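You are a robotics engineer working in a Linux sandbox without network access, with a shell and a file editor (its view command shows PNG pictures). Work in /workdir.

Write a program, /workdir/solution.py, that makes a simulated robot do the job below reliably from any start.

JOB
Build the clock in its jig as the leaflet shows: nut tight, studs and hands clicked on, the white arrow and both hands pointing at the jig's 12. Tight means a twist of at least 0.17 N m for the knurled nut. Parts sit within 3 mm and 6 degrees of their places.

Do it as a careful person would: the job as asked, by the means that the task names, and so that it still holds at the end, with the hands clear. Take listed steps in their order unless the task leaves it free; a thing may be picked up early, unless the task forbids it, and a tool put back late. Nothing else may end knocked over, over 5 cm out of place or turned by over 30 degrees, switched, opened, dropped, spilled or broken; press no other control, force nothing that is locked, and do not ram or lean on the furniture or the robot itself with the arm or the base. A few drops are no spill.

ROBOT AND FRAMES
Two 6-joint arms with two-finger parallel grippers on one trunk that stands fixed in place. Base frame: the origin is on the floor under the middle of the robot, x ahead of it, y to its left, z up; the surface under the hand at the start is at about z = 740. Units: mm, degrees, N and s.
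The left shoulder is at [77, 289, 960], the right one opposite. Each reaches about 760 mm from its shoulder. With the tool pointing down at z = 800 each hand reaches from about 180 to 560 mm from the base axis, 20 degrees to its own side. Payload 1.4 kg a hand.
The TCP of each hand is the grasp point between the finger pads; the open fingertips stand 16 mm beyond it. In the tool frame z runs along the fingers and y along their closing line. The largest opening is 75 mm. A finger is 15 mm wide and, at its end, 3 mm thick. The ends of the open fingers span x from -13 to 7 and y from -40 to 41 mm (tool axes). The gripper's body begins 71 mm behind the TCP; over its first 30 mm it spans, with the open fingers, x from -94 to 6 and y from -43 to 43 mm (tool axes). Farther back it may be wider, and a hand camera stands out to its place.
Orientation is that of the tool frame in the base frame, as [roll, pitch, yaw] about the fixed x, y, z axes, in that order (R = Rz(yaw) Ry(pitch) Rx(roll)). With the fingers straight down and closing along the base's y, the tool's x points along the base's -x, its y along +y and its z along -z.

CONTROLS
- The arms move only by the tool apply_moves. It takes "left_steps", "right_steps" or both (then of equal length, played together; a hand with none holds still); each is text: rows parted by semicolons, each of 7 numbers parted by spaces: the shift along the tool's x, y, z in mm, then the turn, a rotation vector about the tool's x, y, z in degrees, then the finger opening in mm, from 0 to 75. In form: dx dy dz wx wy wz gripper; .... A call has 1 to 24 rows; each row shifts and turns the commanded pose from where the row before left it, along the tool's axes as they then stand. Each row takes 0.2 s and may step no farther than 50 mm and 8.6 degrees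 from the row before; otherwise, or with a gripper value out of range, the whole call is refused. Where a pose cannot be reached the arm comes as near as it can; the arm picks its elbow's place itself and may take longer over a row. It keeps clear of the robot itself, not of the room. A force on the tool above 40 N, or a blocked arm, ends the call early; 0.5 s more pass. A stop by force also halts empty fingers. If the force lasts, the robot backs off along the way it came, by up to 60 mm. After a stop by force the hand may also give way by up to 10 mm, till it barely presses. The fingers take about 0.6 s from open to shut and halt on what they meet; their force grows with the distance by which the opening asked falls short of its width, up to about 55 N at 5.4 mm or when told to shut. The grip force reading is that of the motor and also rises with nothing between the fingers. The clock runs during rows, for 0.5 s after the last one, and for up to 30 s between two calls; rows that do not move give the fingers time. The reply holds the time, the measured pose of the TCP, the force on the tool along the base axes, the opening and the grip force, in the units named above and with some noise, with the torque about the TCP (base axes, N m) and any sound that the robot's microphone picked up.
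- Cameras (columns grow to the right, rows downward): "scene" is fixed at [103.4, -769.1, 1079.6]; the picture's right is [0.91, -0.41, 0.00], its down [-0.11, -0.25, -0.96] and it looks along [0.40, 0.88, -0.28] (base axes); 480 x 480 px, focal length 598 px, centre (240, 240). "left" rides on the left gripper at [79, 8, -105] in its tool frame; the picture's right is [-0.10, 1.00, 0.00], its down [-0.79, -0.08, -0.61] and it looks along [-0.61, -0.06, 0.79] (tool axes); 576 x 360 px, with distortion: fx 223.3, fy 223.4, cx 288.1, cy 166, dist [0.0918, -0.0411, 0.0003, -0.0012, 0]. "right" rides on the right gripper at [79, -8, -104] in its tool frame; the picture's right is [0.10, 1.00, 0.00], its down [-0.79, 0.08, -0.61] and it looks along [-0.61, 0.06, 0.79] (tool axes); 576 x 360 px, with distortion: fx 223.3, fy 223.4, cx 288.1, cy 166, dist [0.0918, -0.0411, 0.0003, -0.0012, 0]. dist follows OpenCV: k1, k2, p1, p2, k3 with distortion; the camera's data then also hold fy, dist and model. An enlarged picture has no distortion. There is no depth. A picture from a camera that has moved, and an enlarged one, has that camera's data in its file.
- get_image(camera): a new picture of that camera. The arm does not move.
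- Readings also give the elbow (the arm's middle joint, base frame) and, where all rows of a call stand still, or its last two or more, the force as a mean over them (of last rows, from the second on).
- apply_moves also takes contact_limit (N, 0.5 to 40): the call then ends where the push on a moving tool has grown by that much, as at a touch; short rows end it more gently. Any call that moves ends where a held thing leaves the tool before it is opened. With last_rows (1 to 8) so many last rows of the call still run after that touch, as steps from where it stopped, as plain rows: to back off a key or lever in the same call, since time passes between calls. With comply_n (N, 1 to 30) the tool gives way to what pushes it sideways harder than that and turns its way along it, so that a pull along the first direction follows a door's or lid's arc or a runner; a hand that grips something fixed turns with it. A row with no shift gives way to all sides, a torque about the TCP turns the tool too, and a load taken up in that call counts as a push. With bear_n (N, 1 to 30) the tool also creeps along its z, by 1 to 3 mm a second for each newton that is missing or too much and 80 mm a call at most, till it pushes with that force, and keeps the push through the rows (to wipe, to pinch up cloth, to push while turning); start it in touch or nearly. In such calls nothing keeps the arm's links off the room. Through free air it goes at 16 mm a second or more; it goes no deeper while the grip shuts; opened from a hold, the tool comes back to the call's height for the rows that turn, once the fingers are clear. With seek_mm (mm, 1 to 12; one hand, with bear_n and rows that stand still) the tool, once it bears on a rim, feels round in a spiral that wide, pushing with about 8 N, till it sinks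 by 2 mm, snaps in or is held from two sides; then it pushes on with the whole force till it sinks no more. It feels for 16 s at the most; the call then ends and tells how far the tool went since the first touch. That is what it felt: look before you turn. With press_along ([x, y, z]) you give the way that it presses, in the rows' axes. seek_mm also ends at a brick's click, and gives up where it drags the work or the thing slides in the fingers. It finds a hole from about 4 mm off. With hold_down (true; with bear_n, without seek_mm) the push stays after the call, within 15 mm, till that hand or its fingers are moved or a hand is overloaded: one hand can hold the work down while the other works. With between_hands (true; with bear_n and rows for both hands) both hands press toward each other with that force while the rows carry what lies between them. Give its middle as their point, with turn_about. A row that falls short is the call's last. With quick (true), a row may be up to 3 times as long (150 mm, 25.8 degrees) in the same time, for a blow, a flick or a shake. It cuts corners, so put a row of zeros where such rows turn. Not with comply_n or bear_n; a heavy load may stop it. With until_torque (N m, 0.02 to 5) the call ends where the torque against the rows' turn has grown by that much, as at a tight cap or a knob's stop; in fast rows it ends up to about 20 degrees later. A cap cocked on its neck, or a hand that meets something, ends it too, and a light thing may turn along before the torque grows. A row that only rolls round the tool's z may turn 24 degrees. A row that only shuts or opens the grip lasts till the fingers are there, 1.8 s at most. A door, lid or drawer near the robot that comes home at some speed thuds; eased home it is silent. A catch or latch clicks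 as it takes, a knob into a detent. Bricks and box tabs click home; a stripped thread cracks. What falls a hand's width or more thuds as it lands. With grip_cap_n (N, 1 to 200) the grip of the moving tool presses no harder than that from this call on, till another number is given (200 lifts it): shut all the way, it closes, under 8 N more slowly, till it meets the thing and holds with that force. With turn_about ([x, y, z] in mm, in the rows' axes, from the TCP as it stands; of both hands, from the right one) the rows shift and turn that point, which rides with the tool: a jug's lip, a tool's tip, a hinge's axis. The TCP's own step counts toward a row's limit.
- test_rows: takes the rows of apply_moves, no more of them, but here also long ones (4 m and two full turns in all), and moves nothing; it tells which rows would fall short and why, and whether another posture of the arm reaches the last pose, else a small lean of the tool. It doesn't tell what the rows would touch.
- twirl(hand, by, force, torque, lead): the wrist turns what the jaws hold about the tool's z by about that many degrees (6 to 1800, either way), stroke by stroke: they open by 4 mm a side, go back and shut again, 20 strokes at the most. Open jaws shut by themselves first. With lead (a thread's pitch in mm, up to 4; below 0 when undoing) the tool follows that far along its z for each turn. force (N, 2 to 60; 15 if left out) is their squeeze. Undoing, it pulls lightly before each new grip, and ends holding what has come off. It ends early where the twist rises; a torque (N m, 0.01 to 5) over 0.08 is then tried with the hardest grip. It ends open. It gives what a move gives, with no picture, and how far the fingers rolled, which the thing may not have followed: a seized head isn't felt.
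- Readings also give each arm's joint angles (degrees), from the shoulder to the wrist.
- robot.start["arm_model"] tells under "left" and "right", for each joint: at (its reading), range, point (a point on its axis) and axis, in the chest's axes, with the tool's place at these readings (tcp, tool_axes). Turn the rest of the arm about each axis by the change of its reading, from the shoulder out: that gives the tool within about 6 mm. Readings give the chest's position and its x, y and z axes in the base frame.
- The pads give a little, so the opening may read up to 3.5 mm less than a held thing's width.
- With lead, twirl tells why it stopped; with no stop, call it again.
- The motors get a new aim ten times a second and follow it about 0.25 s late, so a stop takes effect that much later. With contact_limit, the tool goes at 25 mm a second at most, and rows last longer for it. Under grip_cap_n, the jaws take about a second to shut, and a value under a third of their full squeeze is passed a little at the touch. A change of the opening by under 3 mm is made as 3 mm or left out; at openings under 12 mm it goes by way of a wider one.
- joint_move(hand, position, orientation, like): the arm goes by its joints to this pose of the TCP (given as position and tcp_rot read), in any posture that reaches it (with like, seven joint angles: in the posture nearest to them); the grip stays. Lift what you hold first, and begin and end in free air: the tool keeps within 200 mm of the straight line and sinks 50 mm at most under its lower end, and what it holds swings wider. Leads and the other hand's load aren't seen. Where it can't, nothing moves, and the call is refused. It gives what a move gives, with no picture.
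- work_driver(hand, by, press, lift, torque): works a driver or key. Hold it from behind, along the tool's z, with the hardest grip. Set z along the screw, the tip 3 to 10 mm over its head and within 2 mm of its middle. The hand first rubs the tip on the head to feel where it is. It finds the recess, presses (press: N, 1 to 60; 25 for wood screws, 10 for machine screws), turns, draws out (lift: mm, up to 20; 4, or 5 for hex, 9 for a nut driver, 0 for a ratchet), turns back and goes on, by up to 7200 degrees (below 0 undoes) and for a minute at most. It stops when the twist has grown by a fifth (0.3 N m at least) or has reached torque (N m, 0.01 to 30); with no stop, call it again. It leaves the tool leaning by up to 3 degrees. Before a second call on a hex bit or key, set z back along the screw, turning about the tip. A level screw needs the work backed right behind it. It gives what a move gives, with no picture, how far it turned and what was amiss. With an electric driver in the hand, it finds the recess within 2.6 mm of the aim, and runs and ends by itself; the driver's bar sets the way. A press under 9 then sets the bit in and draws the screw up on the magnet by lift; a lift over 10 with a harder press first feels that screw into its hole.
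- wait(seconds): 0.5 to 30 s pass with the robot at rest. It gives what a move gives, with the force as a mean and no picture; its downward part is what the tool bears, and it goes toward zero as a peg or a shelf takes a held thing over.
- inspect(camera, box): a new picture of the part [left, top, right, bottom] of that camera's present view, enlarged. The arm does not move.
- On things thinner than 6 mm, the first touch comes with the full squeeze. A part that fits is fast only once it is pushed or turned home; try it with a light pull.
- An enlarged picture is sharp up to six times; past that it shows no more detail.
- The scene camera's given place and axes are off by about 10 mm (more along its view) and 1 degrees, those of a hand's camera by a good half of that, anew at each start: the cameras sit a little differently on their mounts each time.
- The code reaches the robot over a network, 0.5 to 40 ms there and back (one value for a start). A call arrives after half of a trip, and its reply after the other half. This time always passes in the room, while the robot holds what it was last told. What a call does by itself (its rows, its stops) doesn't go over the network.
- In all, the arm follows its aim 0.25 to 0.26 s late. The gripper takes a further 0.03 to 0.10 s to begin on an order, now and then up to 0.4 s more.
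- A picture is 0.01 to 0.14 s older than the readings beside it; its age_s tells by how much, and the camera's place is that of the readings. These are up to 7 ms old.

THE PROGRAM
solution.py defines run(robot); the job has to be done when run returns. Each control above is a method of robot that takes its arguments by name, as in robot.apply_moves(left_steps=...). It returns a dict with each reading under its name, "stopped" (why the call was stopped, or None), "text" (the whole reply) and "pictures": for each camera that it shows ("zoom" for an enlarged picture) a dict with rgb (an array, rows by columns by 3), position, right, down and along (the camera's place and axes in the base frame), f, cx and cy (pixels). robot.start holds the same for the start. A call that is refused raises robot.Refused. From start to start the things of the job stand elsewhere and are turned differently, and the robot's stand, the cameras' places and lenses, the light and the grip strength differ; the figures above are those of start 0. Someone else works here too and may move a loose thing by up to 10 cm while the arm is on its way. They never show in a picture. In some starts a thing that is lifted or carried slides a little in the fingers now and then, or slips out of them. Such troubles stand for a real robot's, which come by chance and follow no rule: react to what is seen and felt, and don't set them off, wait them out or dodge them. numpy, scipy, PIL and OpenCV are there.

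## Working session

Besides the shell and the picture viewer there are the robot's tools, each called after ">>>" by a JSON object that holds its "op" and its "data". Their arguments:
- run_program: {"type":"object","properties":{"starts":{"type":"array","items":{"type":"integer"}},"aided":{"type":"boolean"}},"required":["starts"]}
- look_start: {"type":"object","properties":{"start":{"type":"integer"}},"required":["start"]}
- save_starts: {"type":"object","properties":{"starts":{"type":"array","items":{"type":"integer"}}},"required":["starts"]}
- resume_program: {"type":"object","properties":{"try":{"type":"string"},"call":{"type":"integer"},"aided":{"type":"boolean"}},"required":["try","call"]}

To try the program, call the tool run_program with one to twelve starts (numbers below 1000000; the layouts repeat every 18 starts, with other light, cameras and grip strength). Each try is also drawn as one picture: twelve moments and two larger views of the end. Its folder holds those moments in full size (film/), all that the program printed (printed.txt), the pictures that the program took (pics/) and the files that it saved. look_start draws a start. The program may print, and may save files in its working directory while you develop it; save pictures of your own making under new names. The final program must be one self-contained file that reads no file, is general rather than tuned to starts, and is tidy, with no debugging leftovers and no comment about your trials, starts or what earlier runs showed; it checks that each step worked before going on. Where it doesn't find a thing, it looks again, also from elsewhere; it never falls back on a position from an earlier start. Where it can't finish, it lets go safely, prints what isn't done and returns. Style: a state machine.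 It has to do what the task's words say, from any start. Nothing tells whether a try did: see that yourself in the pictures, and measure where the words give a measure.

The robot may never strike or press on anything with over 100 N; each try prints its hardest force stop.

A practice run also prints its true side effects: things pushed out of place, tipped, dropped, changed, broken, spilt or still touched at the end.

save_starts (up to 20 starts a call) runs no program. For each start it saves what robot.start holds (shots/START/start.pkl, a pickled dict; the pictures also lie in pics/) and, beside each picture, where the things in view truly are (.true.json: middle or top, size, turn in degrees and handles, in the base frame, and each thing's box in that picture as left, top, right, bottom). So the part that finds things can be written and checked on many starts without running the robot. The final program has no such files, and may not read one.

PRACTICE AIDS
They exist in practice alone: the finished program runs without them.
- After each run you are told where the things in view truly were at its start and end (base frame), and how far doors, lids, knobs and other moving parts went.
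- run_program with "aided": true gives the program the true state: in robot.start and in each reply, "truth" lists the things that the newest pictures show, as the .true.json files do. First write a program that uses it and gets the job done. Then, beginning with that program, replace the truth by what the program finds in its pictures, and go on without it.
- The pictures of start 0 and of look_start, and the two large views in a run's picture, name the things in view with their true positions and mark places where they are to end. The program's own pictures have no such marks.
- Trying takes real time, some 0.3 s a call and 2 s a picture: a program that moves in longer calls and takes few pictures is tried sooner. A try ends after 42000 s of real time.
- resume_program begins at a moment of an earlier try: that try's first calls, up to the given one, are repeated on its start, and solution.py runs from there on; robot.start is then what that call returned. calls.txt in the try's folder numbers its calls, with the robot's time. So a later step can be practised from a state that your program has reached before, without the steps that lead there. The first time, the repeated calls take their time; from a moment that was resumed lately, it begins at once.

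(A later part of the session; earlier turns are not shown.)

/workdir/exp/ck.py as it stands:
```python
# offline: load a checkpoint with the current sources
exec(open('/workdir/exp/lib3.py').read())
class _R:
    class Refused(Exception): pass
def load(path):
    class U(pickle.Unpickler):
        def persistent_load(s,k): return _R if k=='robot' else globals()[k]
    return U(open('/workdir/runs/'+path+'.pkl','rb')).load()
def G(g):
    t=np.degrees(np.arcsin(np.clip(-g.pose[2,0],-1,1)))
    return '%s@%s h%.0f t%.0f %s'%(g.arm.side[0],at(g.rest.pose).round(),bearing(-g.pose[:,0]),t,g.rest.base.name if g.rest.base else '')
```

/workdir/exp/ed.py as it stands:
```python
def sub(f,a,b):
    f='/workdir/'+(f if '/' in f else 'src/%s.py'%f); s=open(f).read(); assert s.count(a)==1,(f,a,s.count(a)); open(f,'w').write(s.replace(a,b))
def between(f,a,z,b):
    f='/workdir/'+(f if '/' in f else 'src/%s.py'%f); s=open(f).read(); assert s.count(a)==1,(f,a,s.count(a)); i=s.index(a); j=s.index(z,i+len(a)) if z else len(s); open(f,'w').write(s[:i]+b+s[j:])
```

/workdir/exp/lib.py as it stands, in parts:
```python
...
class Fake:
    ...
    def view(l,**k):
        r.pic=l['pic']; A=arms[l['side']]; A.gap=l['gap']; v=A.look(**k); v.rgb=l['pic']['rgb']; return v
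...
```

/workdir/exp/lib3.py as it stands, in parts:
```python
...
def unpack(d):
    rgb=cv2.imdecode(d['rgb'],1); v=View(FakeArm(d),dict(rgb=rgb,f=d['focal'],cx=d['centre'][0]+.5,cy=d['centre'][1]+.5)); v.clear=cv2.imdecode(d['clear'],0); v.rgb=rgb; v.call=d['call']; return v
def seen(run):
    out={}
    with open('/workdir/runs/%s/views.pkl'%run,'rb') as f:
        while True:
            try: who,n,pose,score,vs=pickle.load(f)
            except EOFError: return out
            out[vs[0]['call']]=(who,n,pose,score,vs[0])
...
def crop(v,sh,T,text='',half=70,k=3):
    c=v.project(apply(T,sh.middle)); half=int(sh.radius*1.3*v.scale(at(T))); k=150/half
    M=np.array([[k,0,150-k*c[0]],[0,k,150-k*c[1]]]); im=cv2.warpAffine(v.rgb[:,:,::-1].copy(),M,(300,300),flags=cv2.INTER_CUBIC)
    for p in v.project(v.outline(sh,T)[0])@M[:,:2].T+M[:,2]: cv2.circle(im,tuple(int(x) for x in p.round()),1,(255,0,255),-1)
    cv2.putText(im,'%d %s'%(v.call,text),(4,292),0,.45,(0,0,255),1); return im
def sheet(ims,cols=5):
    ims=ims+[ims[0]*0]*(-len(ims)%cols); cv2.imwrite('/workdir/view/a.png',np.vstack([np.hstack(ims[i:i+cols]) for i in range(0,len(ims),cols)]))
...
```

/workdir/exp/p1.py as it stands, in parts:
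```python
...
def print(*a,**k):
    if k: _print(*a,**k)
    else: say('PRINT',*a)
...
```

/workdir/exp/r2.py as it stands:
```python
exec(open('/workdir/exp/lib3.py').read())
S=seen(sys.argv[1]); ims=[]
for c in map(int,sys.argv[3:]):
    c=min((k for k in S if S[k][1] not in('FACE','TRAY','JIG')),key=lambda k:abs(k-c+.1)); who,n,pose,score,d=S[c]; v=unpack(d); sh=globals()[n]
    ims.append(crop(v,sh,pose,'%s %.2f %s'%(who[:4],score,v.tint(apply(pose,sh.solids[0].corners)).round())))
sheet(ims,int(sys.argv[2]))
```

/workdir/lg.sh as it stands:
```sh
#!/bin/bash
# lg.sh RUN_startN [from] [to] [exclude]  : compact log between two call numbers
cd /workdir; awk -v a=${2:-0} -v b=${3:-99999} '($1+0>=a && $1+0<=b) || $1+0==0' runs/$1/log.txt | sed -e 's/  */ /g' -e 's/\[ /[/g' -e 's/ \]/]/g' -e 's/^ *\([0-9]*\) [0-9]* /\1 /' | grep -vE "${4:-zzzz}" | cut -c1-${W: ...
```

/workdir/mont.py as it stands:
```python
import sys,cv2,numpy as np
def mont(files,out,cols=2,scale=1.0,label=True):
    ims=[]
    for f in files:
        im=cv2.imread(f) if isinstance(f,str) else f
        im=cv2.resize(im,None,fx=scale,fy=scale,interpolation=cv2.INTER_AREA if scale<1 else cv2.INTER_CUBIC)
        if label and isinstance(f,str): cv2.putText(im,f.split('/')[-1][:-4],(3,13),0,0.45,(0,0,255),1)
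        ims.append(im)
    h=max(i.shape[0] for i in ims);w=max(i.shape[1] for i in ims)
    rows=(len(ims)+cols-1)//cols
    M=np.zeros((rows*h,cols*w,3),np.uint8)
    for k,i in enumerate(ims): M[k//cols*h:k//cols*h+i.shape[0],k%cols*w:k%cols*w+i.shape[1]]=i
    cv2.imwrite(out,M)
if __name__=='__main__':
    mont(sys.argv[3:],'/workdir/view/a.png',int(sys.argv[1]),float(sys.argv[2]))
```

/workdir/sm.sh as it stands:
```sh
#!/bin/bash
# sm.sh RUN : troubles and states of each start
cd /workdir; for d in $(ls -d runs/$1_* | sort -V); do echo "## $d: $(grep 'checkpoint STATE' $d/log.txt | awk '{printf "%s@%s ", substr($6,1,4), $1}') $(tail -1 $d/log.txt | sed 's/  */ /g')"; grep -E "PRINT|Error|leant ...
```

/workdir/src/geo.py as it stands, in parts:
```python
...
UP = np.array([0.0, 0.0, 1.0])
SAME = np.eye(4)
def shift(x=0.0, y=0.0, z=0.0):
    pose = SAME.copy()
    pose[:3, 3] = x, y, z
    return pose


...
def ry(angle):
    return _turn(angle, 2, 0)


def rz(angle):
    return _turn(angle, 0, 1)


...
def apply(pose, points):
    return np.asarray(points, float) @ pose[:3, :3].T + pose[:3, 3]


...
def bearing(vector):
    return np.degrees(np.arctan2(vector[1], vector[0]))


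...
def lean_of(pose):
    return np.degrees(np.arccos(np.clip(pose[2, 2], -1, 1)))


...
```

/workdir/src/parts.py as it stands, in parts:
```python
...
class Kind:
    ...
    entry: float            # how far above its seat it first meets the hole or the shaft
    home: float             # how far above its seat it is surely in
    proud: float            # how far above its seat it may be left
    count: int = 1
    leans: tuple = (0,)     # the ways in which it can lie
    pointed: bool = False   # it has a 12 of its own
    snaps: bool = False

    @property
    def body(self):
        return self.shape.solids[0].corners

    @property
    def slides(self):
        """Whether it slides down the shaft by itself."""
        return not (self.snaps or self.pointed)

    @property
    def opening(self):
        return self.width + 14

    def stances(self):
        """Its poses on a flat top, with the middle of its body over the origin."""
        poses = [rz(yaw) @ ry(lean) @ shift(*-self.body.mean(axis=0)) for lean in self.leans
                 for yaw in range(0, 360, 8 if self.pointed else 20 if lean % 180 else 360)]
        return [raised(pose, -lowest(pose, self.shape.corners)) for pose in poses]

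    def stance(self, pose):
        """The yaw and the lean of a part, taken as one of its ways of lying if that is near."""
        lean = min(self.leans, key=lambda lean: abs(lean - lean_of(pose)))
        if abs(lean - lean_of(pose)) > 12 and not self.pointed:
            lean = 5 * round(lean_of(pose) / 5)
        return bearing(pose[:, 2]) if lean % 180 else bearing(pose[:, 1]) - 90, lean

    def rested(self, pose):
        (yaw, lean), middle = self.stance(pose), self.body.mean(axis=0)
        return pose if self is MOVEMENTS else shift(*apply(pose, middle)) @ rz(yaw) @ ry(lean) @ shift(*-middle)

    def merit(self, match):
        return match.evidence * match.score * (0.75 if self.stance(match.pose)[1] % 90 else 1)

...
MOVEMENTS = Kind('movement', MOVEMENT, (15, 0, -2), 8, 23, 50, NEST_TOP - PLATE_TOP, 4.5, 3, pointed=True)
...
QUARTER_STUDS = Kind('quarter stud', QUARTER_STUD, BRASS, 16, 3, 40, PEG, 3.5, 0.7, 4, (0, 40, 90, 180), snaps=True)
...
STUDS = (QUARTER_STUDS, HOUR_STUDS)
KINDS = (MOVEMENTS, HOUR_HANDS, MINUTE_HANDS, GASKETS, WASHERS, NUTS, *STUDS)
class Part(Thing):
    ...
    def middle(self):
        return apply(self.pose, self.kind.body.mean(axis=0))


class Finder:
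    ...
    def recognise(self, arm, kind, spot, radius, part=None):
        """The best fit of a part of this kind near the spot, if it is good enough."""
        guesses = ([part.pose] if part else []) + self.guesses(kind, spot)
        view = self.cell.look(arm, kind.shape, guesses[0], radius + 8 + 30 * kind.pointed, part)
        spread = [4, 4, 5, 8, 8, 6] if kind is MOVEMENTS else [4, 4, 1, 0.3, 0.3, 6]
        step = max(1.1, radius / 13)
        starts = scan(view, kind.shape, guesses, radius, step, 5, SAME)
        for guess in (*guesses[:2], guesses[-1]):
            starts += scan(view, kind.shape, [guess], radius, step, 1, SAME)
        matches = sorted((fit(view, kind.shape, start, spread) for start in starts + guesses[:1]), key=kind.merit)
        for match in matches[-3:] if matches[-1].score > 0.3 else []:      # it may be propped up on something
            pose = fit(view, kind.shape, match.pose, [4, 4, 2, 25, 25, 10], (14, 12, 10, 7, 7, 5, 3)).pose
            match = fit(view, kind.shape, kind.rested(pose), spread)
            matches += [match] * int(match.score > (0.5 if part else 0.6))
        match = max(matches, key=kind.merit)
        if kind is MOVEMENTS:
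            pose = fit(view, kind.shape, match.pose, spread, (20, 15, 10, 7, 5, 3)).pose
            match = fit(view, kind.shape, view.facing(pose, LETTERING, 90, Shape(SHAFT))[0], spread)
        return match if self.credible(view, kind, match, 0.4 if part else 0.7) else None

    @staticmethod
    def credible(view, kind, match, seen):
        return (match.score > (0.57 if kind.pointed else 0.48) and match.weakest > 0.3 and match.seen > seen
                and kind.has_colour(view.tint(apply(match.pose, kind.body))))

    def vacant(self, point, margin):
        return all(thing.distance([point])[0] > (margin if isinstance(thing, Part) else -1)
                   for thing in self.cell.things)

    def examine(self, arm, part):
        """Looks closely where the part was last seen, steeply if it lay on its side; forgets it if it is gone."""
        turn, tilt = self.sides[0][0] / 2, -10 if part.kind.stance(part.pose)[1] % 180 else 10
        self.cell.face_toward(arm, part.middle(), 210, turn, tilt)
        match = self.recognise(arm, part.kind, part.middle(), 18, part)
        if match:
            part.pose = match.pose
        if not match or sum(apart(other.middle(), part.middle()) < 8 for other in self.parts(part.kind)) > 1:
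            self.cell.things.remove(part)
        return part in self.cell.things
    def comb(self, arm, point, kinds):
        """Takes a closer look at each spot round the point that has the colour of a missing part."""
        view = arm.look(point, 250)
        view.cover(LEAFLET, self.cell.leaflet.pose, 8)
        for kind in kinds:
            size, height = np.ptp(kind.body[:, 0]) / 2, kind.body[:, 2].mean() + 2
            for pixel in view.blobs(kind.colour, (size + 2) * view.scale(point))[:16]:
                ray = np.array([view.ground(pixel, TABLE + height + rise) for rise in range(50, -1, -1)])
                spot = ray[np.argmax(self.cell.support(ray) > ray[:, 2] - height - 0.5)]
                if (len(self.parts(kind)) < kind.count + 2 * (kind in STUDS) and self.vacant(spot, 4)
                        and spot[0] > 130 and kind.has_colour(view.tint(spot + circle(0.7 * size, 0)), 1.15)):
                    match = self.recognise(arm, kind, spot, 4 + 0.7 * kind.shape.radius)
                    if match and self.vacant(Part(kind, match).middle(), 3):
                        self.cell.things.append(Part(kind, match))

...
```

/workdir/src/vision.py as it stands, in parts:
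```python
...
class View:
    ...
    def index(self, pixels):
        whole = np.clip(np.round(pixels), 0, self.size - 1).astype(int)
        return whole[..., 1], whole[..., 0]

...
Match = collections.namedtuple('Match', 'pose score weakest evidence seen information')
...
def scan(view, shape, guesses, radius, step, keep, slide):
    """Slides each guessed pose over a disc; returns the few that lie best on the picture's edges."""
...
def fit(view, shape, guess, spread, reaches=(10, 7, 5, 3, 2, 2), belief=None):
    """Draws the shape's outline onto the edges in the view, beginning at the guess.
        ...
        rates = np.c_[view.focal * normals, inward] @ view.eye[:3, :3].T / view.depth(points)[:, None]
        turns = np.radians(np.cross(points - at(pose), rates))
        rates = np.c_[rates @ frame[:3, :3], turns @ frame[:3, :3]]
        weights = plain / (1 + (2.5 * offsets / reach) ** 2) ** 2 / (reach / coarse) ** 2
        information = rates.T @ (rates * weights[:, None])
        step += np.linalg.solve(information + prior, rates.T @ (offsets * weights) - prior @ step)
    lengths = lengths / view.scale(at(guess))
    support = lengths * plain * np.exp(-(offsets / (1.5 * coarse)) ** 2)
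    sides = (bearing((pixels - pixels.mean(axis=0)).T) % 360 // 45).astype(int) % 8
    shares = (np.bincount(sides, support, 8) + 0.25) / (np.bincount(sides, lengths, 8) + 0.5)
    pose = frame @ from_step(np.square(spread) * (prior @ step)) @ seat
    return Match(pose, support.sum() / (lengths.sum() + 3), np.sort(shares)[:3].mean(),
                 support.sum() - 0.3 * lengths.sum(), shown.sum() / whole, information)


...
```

>>> {"op": "resume_program", "data": {"try": "048_start0", "call": 859}}

```text
start 0: the program ran to its end; ended at 2783 s after 1085 calls; force stops 0; side effects: none; picture: runs/050_start0/film.png
truly, at the start (base frame, mm): clock jig middle [518.0, 140.0, 764.0], turned -90.0 degrees; clock movement middle [444.0, -337.0, 772.0], turned 74.0 degrees; rubber gasket middle [413.0, -263.0, 759.0], turned -90.0 degrees; poured clock face middle [497.0, 480.0, 782.0], turned -72.0 degrees; brass washer middle [348.0, -262.0, 758.0], turned -90.0 degrees; knurled nut middle [593.0, -168.0, 754.0], turned 44.0 degrees; quarter stud middle [289.0, -68.0, 748.0], turned 93.0 degrees; hour stud middle [377.0, -119.0, 759.0], turned -90.0 degrees; hour stud middle [420.0, -163.0, 759.0], turned -90.0 degrees; quarter stud middle [273.0, -215.0, 748.0], turned -90.0 degrees; hour stud middle [405.0, 12.0, 746.0], turned -23.0 degrees; hour stud middle [281.0, -110.0, 746.0], turned -115.0 degrees; quarter stud middle [376.0, -163.0, 759.0], turned -90.0 degrees; hour stud middle [457.0, -185.0, 755.0], turned -107.0 degrees; hour stud middle [398.0, -35.0, 748.0], turned 133.0 degrees; quarter stud middle [453.0, -126.0, 757.0], turned -123.0 degrees
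truly, at the end (base frame, mm): clock jig middle [517.0, 140.0, 764.0], turned -90.0 degrees; poured clock face middle [507.0, 141.0, 785.0], turned -90.0 degrees; knurled nut middle [507.0, 140.0, 795.0], turned -73.0 degrees; quarter stud middle [423.0, 141.0, 790.0], turned 123.0 degrees; hour stud middle [434.0, 99.0, 790.0], turned -70.0 degrees; hour stud middle [549.0, 214.0, 790.0], turned -51.0 degrees; quarter stud middle [591.0, 141.0, 792.0], turned 16.0 degrees; hour stud middle [465.0, 214.0, 790.0], turned 96.0 degrees; hour stud middle [580.0, 183.0, 790.0], turned -56.0 degrees; quarter stud middle [507.0, 225.0, 790.0], turned -38.0 degrees; hour stud middle [456.0, -185.0, 755.0], turned -105.0 degrees; hour stud middle [580.0, 99.0, 790.0], turned -167.0 degrees; quarter stud middle [507.0, 57.0, 790.0], turned -102.0 degrees; hour stud middle [434.0, 183.0, 790.0], turned 134.0 degrees; hour stud middle [465.0, 68.0, 790.0], turned -69.0 degrees; hour hand middle [499.0, -218.0, 761.0], turned -90.0 degrees
```

```bash
cd /workdir; ./sm.sh 050; W=150 ./lg.sh 050_start0 0 9999 "reach|settle|stir|opening|see |recognise|held vs|checkpoint install" | sed -e 's/ gap .*//' -e 's/hour stud/hs/' -e 's/quarter stud/qs/' | head -130
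```

```text
## runs/050_start0: QUAR@859 HOUR@983 HOUR@1715  1944 2783 END real 1866 cpu 149
 868 1337 PRINT Trying again: the quarter stud has moved.
1693 2607 PRINT HOUR_STUDS: no loose hour stud is to be seen.
1938 2773 PRINT HOUR_STUDS: no loose hour stud is to be seen.
1944 2783 PRINT Not done: not all hour studs are clicked on; the hour hand is not clicked on; the minute hand is not clicked on; t
859 resuming (np.float64(0.8570895703540615), '/workdir/runs/048_start0/ck_859.pkl')
859 == checkpoint STATE QUARTER_STUDS real 0 cpu 1
859 ROUTE qs [328.8 -73.5 765.] y4 l90.0 r@[329. -74. 765.] h23 t10 > r@[455. -90. 757.] h-30 t10 > l@[455. -90. 757.] h-30 t50 > l@[582. 14
864 ROUTE qs [326.4 -72.2 764.9] y40 l90.0 r@[326. -72. 765.] h41 t50 > r@[323. -120. 757.] h80 t-30 tray > l@[323. -120. 757.] h-60 t20 tra
868 PRINT Trying again: the qs has moved.
871 ROUTE qs [326.4 -72.2 764.9] y40 l90.0 r@[326. -72. 765.] h41 t10 > r@[455. -90. 757.] h-30 t10 > l@[455. -90. 757.] h-30 t50 > l@[582. 
890 ROUTE qs [327.1 -72.6 764.9] y37 l90.0 r@[327. -73. 765.] h39 t10 > r@[455. -90. 757.] h-30 t10 > l@[455. -90. 757.] h-30 t50 > l@[582. 
893 ROUTE qs [327. -72.8 764.9] y32 l90.0 r@[327. -73. 765.] h38 t10 > r@[455. -90. 757.] h-30 t10 > l@[455. -90. 757.] h-30 t50 > l@[582. 1
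901 LOWER 5.5 r [321.1 -76. 775.7] F [-1.8 -1.3 5.4]
909 LOWER 2.0 r [1.4 -0.3 -0.] F [0. 0.8 0.7]
912 ROUTE qs [456.5 -90.8 758.5] y118 l89.9 l@[457. -91. 758.] h-30 t50 > l@[582. 143. 788.] h90 t-40 face
919 ROUTE qs [447.1 -89.4 754.1] y-46 l40.1 r@[447. -89. 754.] h-46 t-10 > r@[411. -76. 757.] h30 t30 tray > l@[411. -76. 757.] h-50 t20 tra
925 ROUTE qs [445.9 -86.9 754.3] y-44 l40.0 r@[446. -87. 754.] h-44 t-10 > r@[411. -76. 757.] h30 t30 tray > l@[411. -76. 757.] h-50 t20 tra
942 LOWER 6.5 r [-0.4 0.1 4.5] F [-2. -2.3 4.6]
944 PEGGED False [-0.8 0.3 -0.5]
947 PEGGED True [0.5 0. -5.4]
950 ROUTE qs [411.8 -75. 758.1] y29 l0.4 l@[412. -75. 758.] h-50 t20 > l@[582. 143. 788.] h-20 t20 face
956 ROUTE qs [411. -74.8 757.9] y28 l0.0 l@[411. -75. 758.] h-52 t20 > l@[582. 143. 788.] h-20 t20 face
972 LOWER 2.4 l [-1.5 -0.1 0.4] F [-2.4 0.1 0.6]
974 PEGGED True [-0.4 -0.2 -3.]
977 >> apply_moves heard: snap
978 >> apply_moves heard: pop
983 MISFIT qs [0.07 0.17 1.29 -0.01 0. -0.27]
983 == checkpoint STATE HOUR_STUDS real 247 cpu 14
983 ROUTE hs [366.2 -119.7 757.1] y0 l0.0 l@[366. -120. 757.] h-50 t15 > l@[426. 98. 788.] h-30 t15 face
986 ROUTE hs [366.7 -118.6 756.9] y0 l0.0 l@[367. -119. 757.] h-50 t15 > l@[426. 98. 788.] h-30 t15 face
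1002 LOWER 5.1 l [-0. 0.2 3.1] F [-0.7 1. 2.8]
1004 PEGGED False [-0.3 -1.3 -1.]
1007 PEGGED True [-0.1 0.2 -4.7]
1010 >> apply_moves heard: snap
1016 MISFIT hs [0.02 0.01 -0.14 0. -0. -0.1]
1016 ROUTE hs [365.4 -207.3 756.9] y-0 l0.0 r@[365. -207. 757.] h20 t20 > r@[455. 68. 788.] h40 t20 face
1021 ROUTE hs [365.3 -206. 756.9] y-1 l0.0 r@[365. -206. 757.] h19 t20 > r@[455. 68. 788.] h40 t20 face
1038 LOWER 6.5 r [-0.7 -0.6 4.5] F [0.7 0.8 1.2]
1040 PEGGED False [0. 0. -0.4]
1043 PEGGED True [-1. 0.5 -4.8]
1046 >> apply_moves heard: snap
1052 MISFIT hs [0.02 0.08 0.16 -0.01 0. 0.32]
1052 ROUTE hs [321.6 -163. 757.] y-0 l0.0 l@[322. -163. 757.] h-60 t15 > l@[539. 213. 788.] h-10 t15 face
1059 ROUTE hs [322.9 -162.6 756.9] y0 l0.0 l@[323. -163. 757.] h-60 t15 > l@[539. 213. 788.] h-10 t15 face
1075 LOWER 4.5 l [0.1 1.7 2.5] F [0.5 0.6 3.7]
1077 PEGGED False [1.5 0.4 -1.7]
1080 PEGGED False [0. -2.1 -5.7]
1083 PEGGED True [-0.9 1.3 -9.6]
1095 MISFIT hs None
1095 ROUTE hs [538. 214.7 788.8] y50 l8.8 l@[538. 215. 789.] h-10 t19 > l@[425. 184. 788.] h-20 t10 face
1098 ROUTE hs [534.3 224.5 793.6] y-33 l90.0 l@[534. 224. 794.] h-30 t60 > l@[425. 184. 788.] h50 t-30 face
1101 ROUTE hs [538.3 223.5 793.6] y-33 l90.0 l@[538. 223. 794.] h-30 t60 > l@[425. 184. 788.] h50 t-30 face
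1108 LOWER 3.2 l [523.2 232.5 802.6] F [-0.3 -0.6 0.9]
1117 LOWER 3.1 l [-2.2 0.7 1.2] F [-2.2 -0.2 2.3]
1119 PEGGED True [1.4 -0.1 -3.6]
1131 MISFIT hs [-0.03 0.01 3.88 -0. -0. 0.09]
1139 >> apply_moves heard: snap
1145 MISFIT hs [-0.06 0.15 1.7 -0.03 -0.01 0.26]
1145 ROUTE hs [409.5 -163.5 756.9] y-0 l0.0 l@[409. -164. 757.] h-50 t25 > l@[540. 214. 788.] h-10 t25 face
1148 ROUTE hs [410.5 -163.6 756.9] y-0 l0.0 l@[410. -164. 757.] h-50 t25 > l@[540. 214. 788.] h-10 t25 face
1166 LOWER 5.4 l [-0.1 0.6 3.4] F [-2.2 1. 3.6]
1168 PEGGED False [1.6 -0.8 -1.2]
1171 PEGGED False [3. -3.3 -1.3]
1174 PEGGED False [1. -1.2 -1.7]
1180 LOWER 5.0 l [-0.6 0.4 3.] F [-0.3 0. 3.8]
1182 PEGGED False [1.2 0.4 -1.2]
1185 PEGGED False [2.5 1.1 -0.9]
1188 PEGGED False [17.8 9.4 -7.1]
1194 LOWER 4.6 l [-0.7 0.5 2.6] F [-2.4 1.6 2.7]
1196 PEGGED False [0.6 1.7 -1.]
1199 PEGGED True [0.3 -0.7 -4.2]
1202 >> apply_moves heard: snap
1208 MISFIT hs [-0.01 -0. -0.94 -0. -0. -0.18]
1208 ROUTE hs [393.2 12.2 745.9] y158 l90.0 r@[393. 12. 746.] h158 t-10 > r@[455. -75. 755.] h-30 t-10 > l@[455. -75. 755.] h-30 t50 > l@[457. 
1214 ROUTE hs [392.9 12.5 745.9] y159 l90.0 r@[393. 12. 746.] h158 t-10 > r@[455. -75. 755.] h-30 t-10 > l@[455. -75. 755.] h-30 t50 > l@[457. 
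1221 LOWER 7.5 r [397.3 13. 759.5] F [-1.6 -0.7 4.3]
1231 LOWER 0.4 r [-0.8 -0.8 -1.6] F [-4.3 -1.9 0.5]
1234 ROUTE hs [456.8 -74.7 753.9] y24 l90.3 l@[457. -75. 754.] h-31 t50 > l@[457. 214. 788.] h70 t-40 face
1241 ROUTE hs [458.1 -75.3 753.8] y-30 l90.0 l@[458. -75. 754.] h-32 t50 > l@[457. 214. 788.] h70 t-40 face
1248 LOWER 3.4 l [445. -66.6 765.4] F [-1.2 1.3 2.6]
1258 LOWER 3.9 l [-1.1 -0.3 2.] F [-0.4 -0.8 3.2]
1260 PEGGED False [0.2 0.4 -2.4]
1263 PEGGED True [0.7 0.3 -3.5]
1275 MISFIT hs [-0.02 -0.05 1.52 0.01 0. 0.13]
1282 >> apply_moves heard: snap
1288 MISFIT hs [-0.02 0. -0.79 0.01 -0. 0.04]
1288 ROUTE hs [267.9 -111.2 745.9] y-13 l90.0 l@[268. -111. 746.] h-15 t-5 > l@[350. 90. 746.] h-120 t-5 > r@[350. 90. 746.] h60 t45 > r@[322. 
1292 ROUTE hs [268.6 -108.9 746.] y170 l90.0 l@[269. -109. 746.] h-14 t-5 > l@[350. 90. 746.] h-120 t-5 > r@[350. 90. 746.] h60 t45 > r@[322. -
1300 LOWER 3.8 l [275.9 -113.7 757.9] F [-1.8 1.3 3.4]
1307 LOWER 1.8 l [-0.3 0. -0.2] F [-0.3 1.1 3.1]
1310 ROUTE hs [349.9 90.2 746.6] y-44 l90.0 r@[350. 90. 747.] h60 t45 > r@[322. -163. 757.] h80 t-35 tray > l@[322. -163. 757.] h-60 t15 tray >
1317 ROUTE hs [349.3 90.5 746.4] y58 l90.0 r@[349. 91. 746.] h61 t45 > r@[322. -163. 757.] h80 t-35 tray > l@[322. -163. 757.] h-60 t15 tray > 
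1324 LOWER 3.8 r [341.9 78. 758.5] F [-1.1 -2.2 5.3]
1333 LOWER 6.8 r [-0.6 -0.7 4.9] F [0.2 1.6 4.8]
1335 PEGGED False [-0.8 -0.9 0.3]
1338 PEGGED True [-0.4 0.5 -2.9]
1341 ROUTE hs [322.2 -164.2 760.8] y-101 l13.3 l@[322. -164. 761.] h-101 t22 > l@[571. 96. 788.] h-21 t35 face
1348 ROUTE hs [322.5 -163.1 757.] y0 l0.0 l@[322. -163. 757.] h-60 t15 > l@[572. 180. 788.] h-11 t15 face
1364 LOWER 5.2 l [-0.6 0.8 3.2] F [-0.6 0.2 1.9]
1366 PEGGED False [-1.3 1. -1.]
1369 PEGGED True [-0.3 -0.5 -4.5]
1372 >> apply_moves heard: snap
1378 MISFIT hs [0.03 0.03 -0.5 -0. -0. -0.56]
1378 ROUTE hs [449.6 -185.6 755.] y-11 l90.0 r@[450. -186. 755.] h-3 t50 > r@[322. -164. 757.] h70 t-30 tray > l@[322. -164. 757.] h-60 t20 tra
1444 ROUTE hs [449.1 -187.1 755.] y-3 l90.0 r@[449. -187. 755.] h-3 t50 > r@[322. -164. 757.] h70 t-30 tray > l@[322. -164. 757.] h-60 t20 tray
1461 ROUTE hs [384.6 -42.6 754.2] y0 l0.0 l@[385. -43. 754.] h-50 t20 > l@[573. 99. 788.] h-20 t20 face
1467 ROUTE hs [388.6 -34.3 749.9] y179 l179.9 l@[389. -34. 750.] h-81 t40 > l@[335. 165. 746.] h90 t-35 > r@[335. 165. 746.] h90 t45 > r@[322. 
1470 ROUTE hs [389.6 -33.5 750.] y179 l179.9 l@[390. -34. 750.] h-81 t40 > l@[335. 165. 746.] h90 t-35 > r@[335. 165. 746.] h90 t45 > r@[322. -
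1477 LOWER 7.6 l [390.6 -30.2 762.] F [-2.8 2.2 4.3]
1485 LOWER 4.2 l [0.3 -2. 2.5] F [-0.7 -0.5 3.6]
1488 ROUTE hs [335.5 163.9 753.3] y-2 l103.5 r@[335. 164. 753.] h90 t20 > r@[455. -75. 755.] h30 t5 > r@[455. -75. 755.] h30 t45 > r@[322. -164
1494 ROUTE hs [330.2 170.7 745.2] y-128 l50.0 l@[330. 171. 745.] h-128 t-15 > l@[573. 99. 788.] h-20 t35 face
1500 ROUTE hs [330.3 171.1 744.9] y-125 l50.0 l@[330. 171. 745.] h-125 t-15 > l@[573. 99. 788.] h-20 t35 face
1516 LOWER 3.3 l [-0.2 -0.6 1.2] F [-2. 2.6 1.2]
1518 PEGGED False [0.7 -0.6 -2.8]
1521 PEGGED True [0.9 -0.6 -3.2]
1533 MISFIT hs [0.02 -0.11 1.15 0.01 0. -0.25]
1540 >> apply_moves heard: snap
1546 MISFIT hs [-0.01 0.07 0.05 -0.01 -0. -0.06]
1693 PRINT HOUR_STUDS: no loose hs is to be seen.
1715 == checkpoint STATE HOUR_STUDS real 1686 cpu 102
1744 ROUTE hs [449.6 -186.7 754.9] y-115 l90.0 r@[450. -187. 755.] h-6 t45 > r@[322. -163. 757.] h80 t-35 tray > l@[322. -163. 757.] h-60 t15 t
1938 PRINT HOUR_STUDS: no loose hs is to be seen.
1944 PRINT Not done: not all hss are clicked on; the hour hand is not clicked on; the minute hand is not clicked on; the finished clock has not
1944 END real 1866 cpu 149
```

```bash
cd /workdir && ./lg.sh 050_start0 972 983 | cut -c1-110;  ./lg.sh 050_start0 0 9999 | grep "recognise.*False" | cut -c1-110; python3 exp/r2.py 050_start0 6 $(./lg.sh 050_start0 0 9999 | grep "recognise.*False" | cut -d' ' -f1) 864 868 893 1444 1744 1079 1082 1095
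```

```text
972 LOWER 2.4 l [-1.5 -0.1 0.4] F [-2.4 0.1 0.6] gap 14.5
973 see look QUARTER_STUD 0.86/0.49 [581.1 141.3 789.9] yaw 60.3 lean 1.0
973 held vs plan [-1.4 -0. -1.1] [-0. 2.1 -0.]
974 see refit FACE 0.91/0.34 [497.4 141.1 781.7] yaw 0.3 lean 0.1
974 PEGGED True [-0.4 -0.2 -3.]
975 settle press [0 0 -7] l [-1.3 -1.8 -2.3] F [1.1 0.1 7.4] gap 14.5
976 settle press [0 0 -11] l [-1.9 -1.6 -3.7] F [1.5 -0.6 8.3] gap 14.5
977 >> apply_moves heard: snap
977 settle press [0 0 -15] l [-2.5 -0.5 -6.2] F [-0.9 0.5 12.] gap 14.5
978 >> apply_moves heard: pop
980 opening 30 l [578.6 141.5 809.8] F [-0.31 0.02 -0.11] gap 30.5
982 see refit FACE 0.90/0.35 [498.4 141. 783.5] yaw 0.4 lean 0.1
983 see misfit QUARTER_STUD 0.70/1.00 [582.4 141.7 790.9] yaw 0.1 lean 0.1
983 MISFIT quarter stud [0.07 0.17 1.29 -0.01 0. -0.27]
983 == checkpoint STATE HOUR_STUDS real 247 cpu 14
983 == checkpoint install hour stud real 247 cpu 14
983 ROUTE hour stud [366.2 -119.7 757.1] y0 l0.0 l@[366. -120. 757.] h-50 t15 > l@[426. 98. 788.] h-30 t15 fac
874 recognise quarter stud False 0.48/0.22/1.00 [325.9 -71.7 764.9] y40 l90.0
1384 recognise hour stud False 0.43/0.25/1.00 [448.5 -184.7 755.] y-11 l90.0
1447 recognise hour stud False 0.38/0.20/1.00 [448.2 -184.9 755.] y-6 l90.0
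1747 recognise hour stud False 0.45/0.30/1.00 [448.8 -186.6 754.9] y-9 l90.0
```

View /workdir/view/a.png

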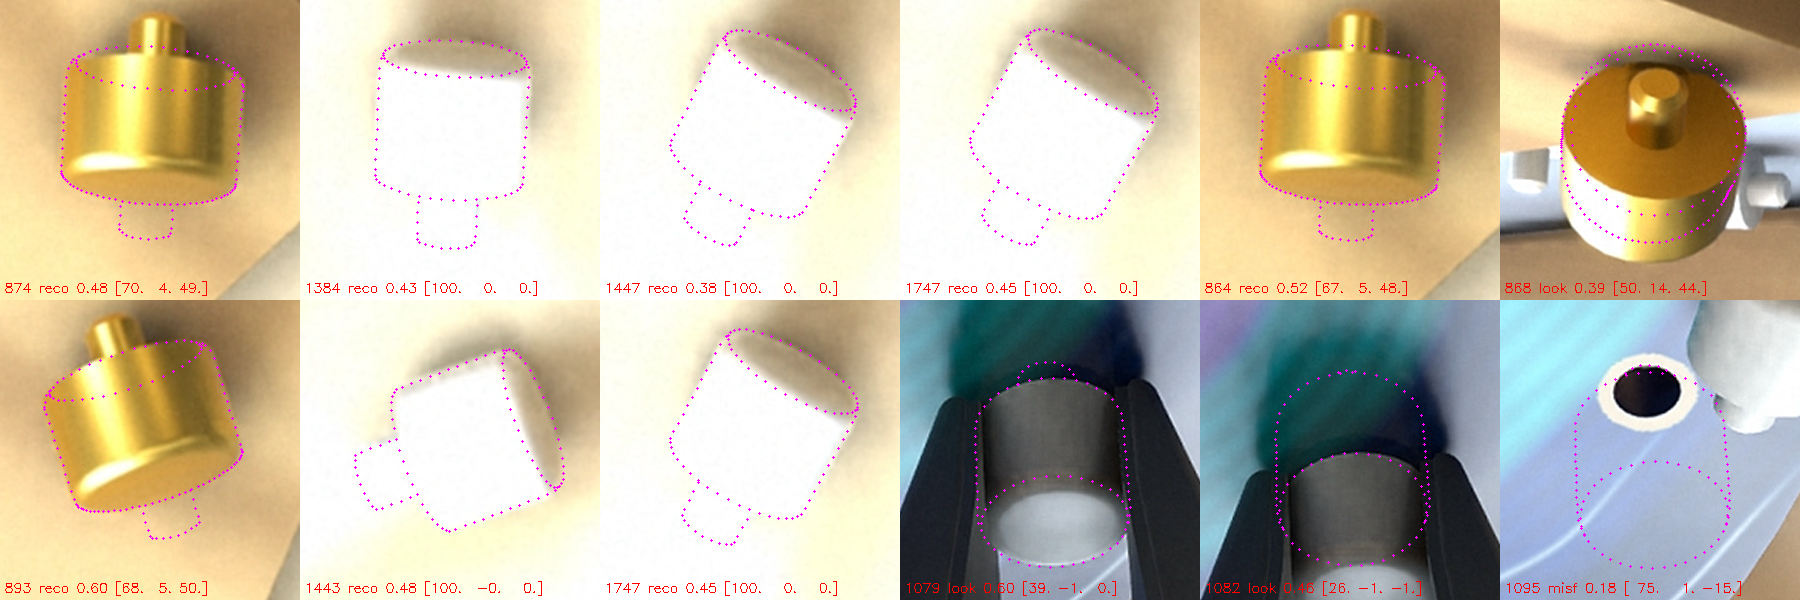

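```bash
cd /workdir && python3 - <<'E'
exec(open('exp/ed.py').read())
sub('vision',"    sides = (bearing((pixels","    washed_out = view.lab[view.index(pixels)][:, 0] > 97\n    lengths = np.where(washed_out, 0.5 * (lengths + support), lengths)\n    sides = (bearing((pixels")
between('parts',"        for match in matches[-3:] if","        match = max(matches, key=kind.merit)",
'''        poses = [match.pose for match in matches[-3:] if match.score > 0.3]
        if poses and kind in STUDS:         # the other way round, with its peg caught in a hole
            poses += [kind.lying(poses[-1], bearing(poses[-1][:, 2]) + 180, lean) for lean in (60, 90)]
        for pose in poses:                  # it may be propped up on something
            pose = fit(view, kind.shape, pose, [4, 4, 2, 25, 25, 10], (14, 12, 10, 7, 7, 5, 3)).pose
            match = fit(view, kind.shape, pose if kind is MOVEMENTS else kind.lying(pose, *kind.stance(pose)), spread)
            matches += [match] * int(match.score > (0.5 if part else 0.6))
''')
between('parts',"    def rested(self","    def merit(",'''    def lying(self, pose, yaw, lean):
        """The pose with this yaw and lean that keeps the middle of the body where it is."""
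        middle = self.body.mean(axis=0)
        return shift(*apply(pose, middle)) @ rz(yaw) @ ry(lean) @ shift(*-middle)

''')
E
cat > exp/r4.py <<'E'
exec(open('/workdir/exp/ck.py').read())
j=load('049_start0/ck_859'); c=j.cell; F=j.fitter.finder; ims=[]
F.credible=lambda *a:True
for run,calls in (('048_start0',(753,782,864,879,884,890,900,932,942,986)),('050_start0',(864,874,893,919,1384,1447,1747,1494))):
  S=seen(run)
  for k in calls:
    who,n,pose,score,d=S[k]; v=unpack(d); c.look=lambda *a:v; kind=[x for x in KINDS if x.shape is globals()[n]][0]; p=Part(kind,Match(pose,1,0,0,0,0))
    m=F.recognise(None,kind,p.middle(),18,p); ims.append(crop(v,kind.shape,m.pose,'%.2f/%.2f y%.0f l%.0f'%(m.score,m.weakest,*kind.stance(m.pose))))
sheet(ims,6)
E
python3 exp/r4.py; python3 mont.py 1 0.75 view/a.png
```

```text
(no output)
```

View /workdir/view/a.png

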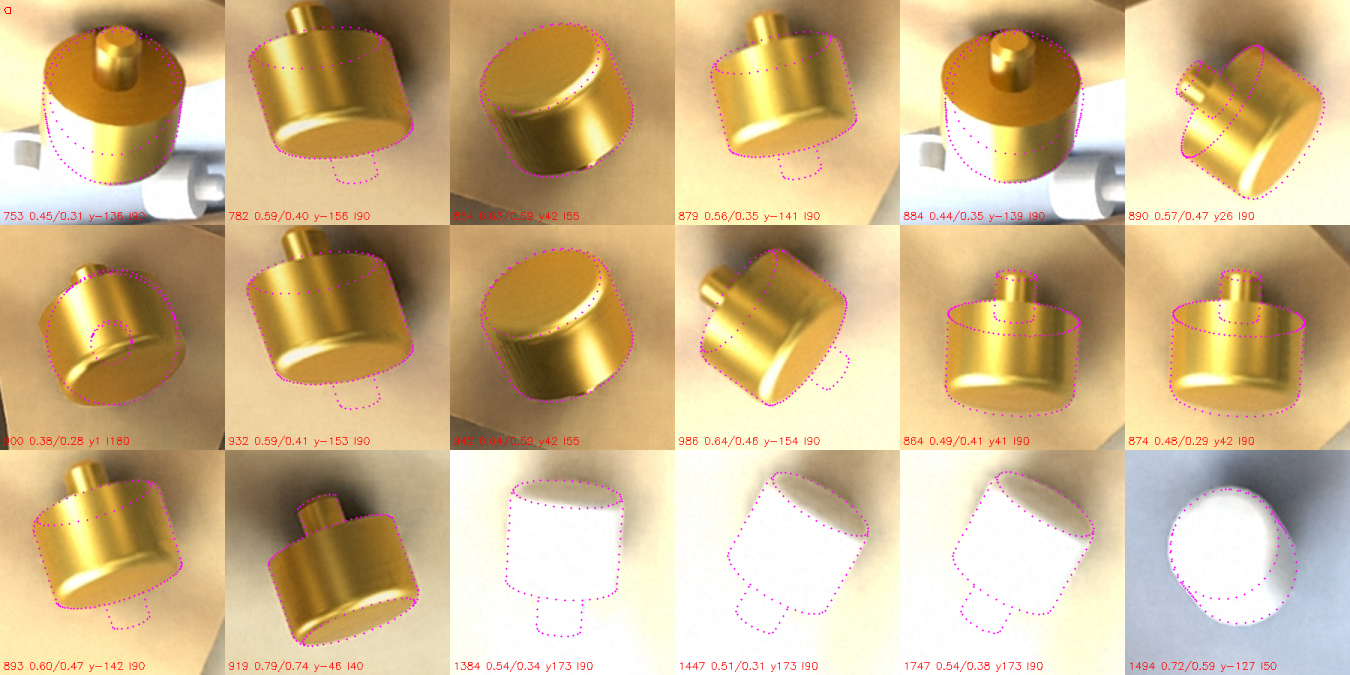

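```bash
cd /workdir && cat > exp/r5.py <<'E'
exec(open('/workdir/exp/ck.py').read())
ims=[]; kind=QUARTER_STUDS
for run,calls in (('048_start0',(753,782,879,890,900,986)),('050_start0',(864,893))):
  S=seen(run)
  for k in calls:
    who,n,pose,score,d=S[k]; v=unpack(d); out=[]
    for y,l in((42,58),(-138,90)):
        g=shift(325.5,-73,764.5)@rz(y)@ry(l)@shift(z=-5)
        st=scan(v,kind.shape,[g],8,.7,1,SAME)[0]
        m0=fit(v,kind.shape,st,[4,4,1,.3,.3,6]); m=fit(v,kind.shape,st,[4,4,2,25,25,10])
        out.append('%.2f/%.2f e%.0f > %.2f/%.2f e%.0f l%.0f |'%(m0.score,m0.weakest,m0.evidence,m.score,m.weakest,m.evidence,lean_of(m.pose)))
        if l<90: ims.append(crop(v,kind.shape,m.pose))
    print(k,*out)
sheet(ims,4)
E
python3 exp/r5.py
```

```text
753 0.70/0.63 e57 > 0.71/0.56 e58 l59 | 0.34/0.17 e5 > 0.50/0.35 e26 l99 |
782 0.80/0.76 e55 > 0.82/0.78 e56 l59 | 0.32/0.23 e3 > 0.31/0.22 e2 l91 |
879 0.70/0.59 e40 > 0.78/0.72 e48 l60 | 0.56/0.39 e27 > 0.60/0.49 e30 l92 |
890 0.72/0.62 e42 > 0.83/0.81 e53 l61 | 0.37/0.24 e8 > 0.40/0.27 e11 l92 |
900 0.72/0.61 e44 > 0.75/0.66 e48 l60 | 0.34/0.20 e5 > 0.39/0.26 e9 l93 |
986 0.72/0.65 e42 > 0.83/0.79 e53 l61 | 0.35/0.23 e5 > 0.37/0.24 e7 l92 |
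864 0.66/0.54 e36 > 0.74/0.70 e45 l60 | 0.51/0.35 e22 > 0.59/0.47 e30 l93 |
893 0.68/0.55 e38 > 0.77/0.70 e47 l60 | 0.58/0.48 e29 > 0.59/0.50 e30 l89 |
```

View /workdir/view/a.png

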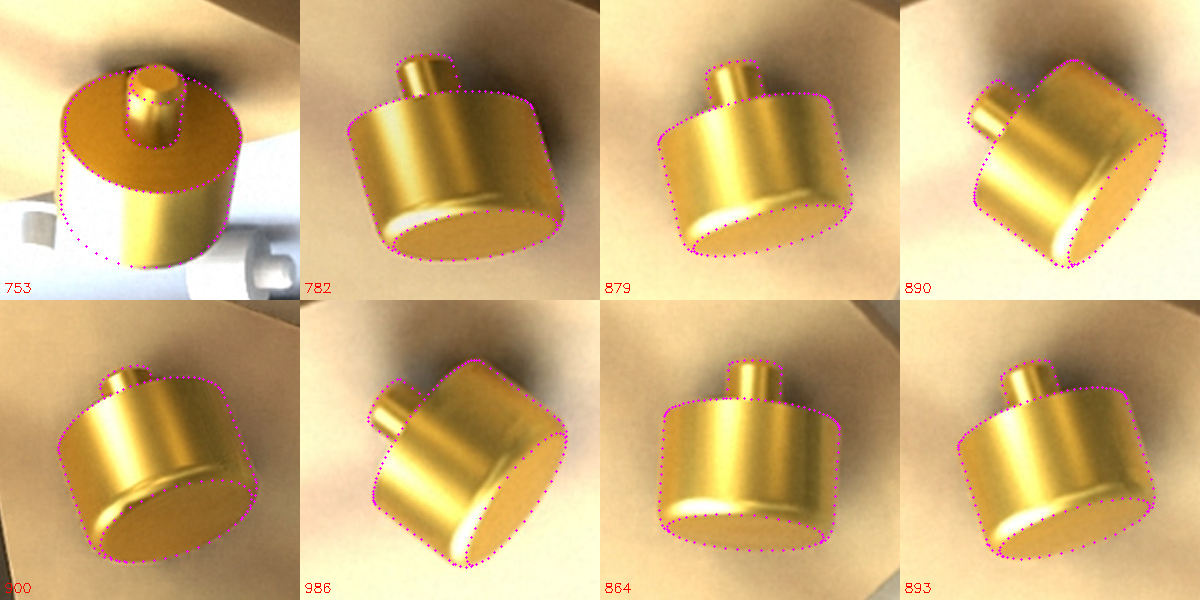

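```bash
cd /workdir && python3 - <<'E'
exec(open('exp/ed.py').read())
between('parts',"        matches = sorted((fit(view, kind.shape, start","        if kind is MOVEMENTS:\n            pose = fit",
'''        match = max((fit(view, kind.shape, start, spread) for start in starts + guesses[:1]), key=kind.merit)
        if kind is not MOVEMENTS and 0.3 < match.score < 0.75:
            slanted = [other for other in self.slanted(view, kind, match.pose) if other.score > (0.5 if part else 0.62)]
            match = max([match] + slanted, key=kind.merit)
''')
sub('parts',"    @staticmethod\n    def credible",'''    @staticmethod
    def slanted(view, kind, pose):
        """Fits near this pose at any slant, as the part may be propped up on something."""
        leans = [] if kind.pointed else range(20, min(max(kind.leans) + 50, 180), 20)
        guesses = [pose] + [kind.lying(pose, yaw, lean) for lean in leans for yaw in range(0, 360, 20)]
        for start in [pose] + scan(view, kind.shape, guesses, 4, 0.8, 4, SAME):
            free = fit(view, kind.shape, start, [4, 4, 2, 25, 25, 10], (10, 10, 7, 7, 5, 3)).pose
            yield fit(view, kind.shape, kind.lying(free, *kind.stance(free)), [4, 4, 1, 0.3, 0.3, 6])

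    @staticmethod
    def credible''')
sub('parts',"""    @property
    def slides""","""    @property
    def middle(self):
        return (self.body.min(axis=0) + self.body.max(axis=0)) / 2

    @property
    def slides""")
sub('parts',"shift(*-self.body.mean(axis=0))","shift(*-self.middle)")
sub('parts',"""        middle = self.body.mean(axis=0)
        return shift(*apply(pose, middle)) @ rz(yaw) @ ry(lean) @ shift(*-middle)""","""        return shift(*apply(pose, self.middle)) @ rz(yaw) @ ry(lean) @ shift(*-self.middle)""")
sub('parts',"apply(self.pose, self.kind.body.mean(axis=0))","apply(self.pose, self.kind.middle)")
sub('plan',"kind.body.mean(axis=0)","kind.middle + UP")
sub('parts',"kind.body[:, 2].mean() + 2","kind.middle[2] + 3")
E
python3 exp/r4.py; python3 mont.py 1 0.6 view/a.png
(timeout 560 python3 exp/m7.py 0 1 2 3 4 5 > /tmp/a.txt &  timeout 560 python3 exp/m7.py 6 7 8 9 10 11 > /tmp/b.txt; wait); grep -h zooms /tmp/a.txt /tmp/b.txt | cut -c1-200
```

```text
0 [1, 1, 1, 1, 1, 1, 4, 8] zooms [178] 69s yaw 1 
1 [1, 1, 1, 1, 1, 1, 4, 8] zooms [142] 59s yaw -1 
2 [1, 1, 1, 1, 1, 1, 4, 7] zooms [127] 52s yaw 0 MISS hour stud [ 542. -127.  755.] 
3 [1, 1, 1, 1, 1, 1, 4, 8] zooms [179] 70s yaw 2 
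4 [1, 1, 1, 1, 1, 1, 4, 8] zooms [126] 52s yaw 0 MISS knurled nut [ 467. -127.  754.] 
5 [1, 1, 1, 1, 1, 1, 4, 8] zooms [150] 62s yaw 0 
6 [0, 1, 1, 1, 1, 1, 4, 7] zooms [177] 79s MISS clock movement [ 597. -335.  768.] MISS hour stud [ 422. -114.  759.] 
7 [1, 1, 1, 1, 1, 0, 3, 7] zooms [186] 73s yaw 1 MISS knurled nut [ 596. -106.  754.] LEAN quarter stud 92 40 MISS hour stud [ 452. -106.  759.] MISS quarter stud [452. -62. 759.] 
8 [1, 1, 1, 1, 1, 1, 4, 7] zooms [182] 70s yaw 0 MISS hour stud [369. -44. 759.] 
9 [1, 1, 1, 1, 1, 1, 4, 8] zooms [148] 61s yaw 0 
10 [1, 1, 1, 1, 1, 0, 4, 9] zooms [149] 65s yaw -1 MISS knurled nut [ 594. -107.  754.] 
11 [1, 1, 1, 1, 1, 1, 4, 7] zooms [152] 65s yaw 0 MISS hour stud [183.  50. 746.] 
```

View /workdir/view/a.png

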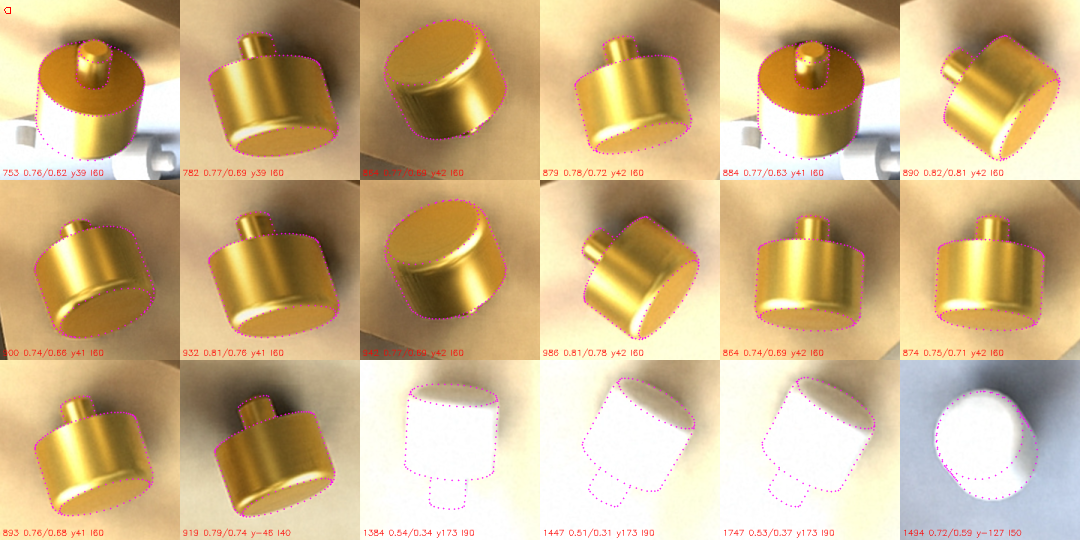

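```bash
cd /workdir && python3 - <<'E'
import cv2,numpy as np
a=np.vstack([cv2.imread('view/a0.png'),cv2.imread('view/a6.png')])
cv2.imwrite('view/a.png',np.vstack([np.hstack([a[88*s:88*s+88,88*5:88*6],a[88*s:88*s+88,88*9:88*19]]) for s in (2,4,10,11)]))
E
grep -hE "^(2|4|10|11) (nut|hour stud)" /tmp/a.txt /tmp/b.txt
```

```text
2 hour stud False 0.49 0.26 1.0 [605. -79. 754.] 50 [94.  0.  0.]
2 hour stud False 0.46 0.32 1.0 [ 540. -127.  755.] 90 [91. -0.  0.]
2 hour stud False 0.5 0.29 1.0 [613. -73. 754.] 50 [71.  1.  2.]
10 hour stud False 0.52 0.35 1.0 [483. -73. 754.] 50 [89. -3. 18.]
11 hour stud False 0.49 0.26 1.0 [185.  50. 746.] 90 [83.  2. 10.]
```

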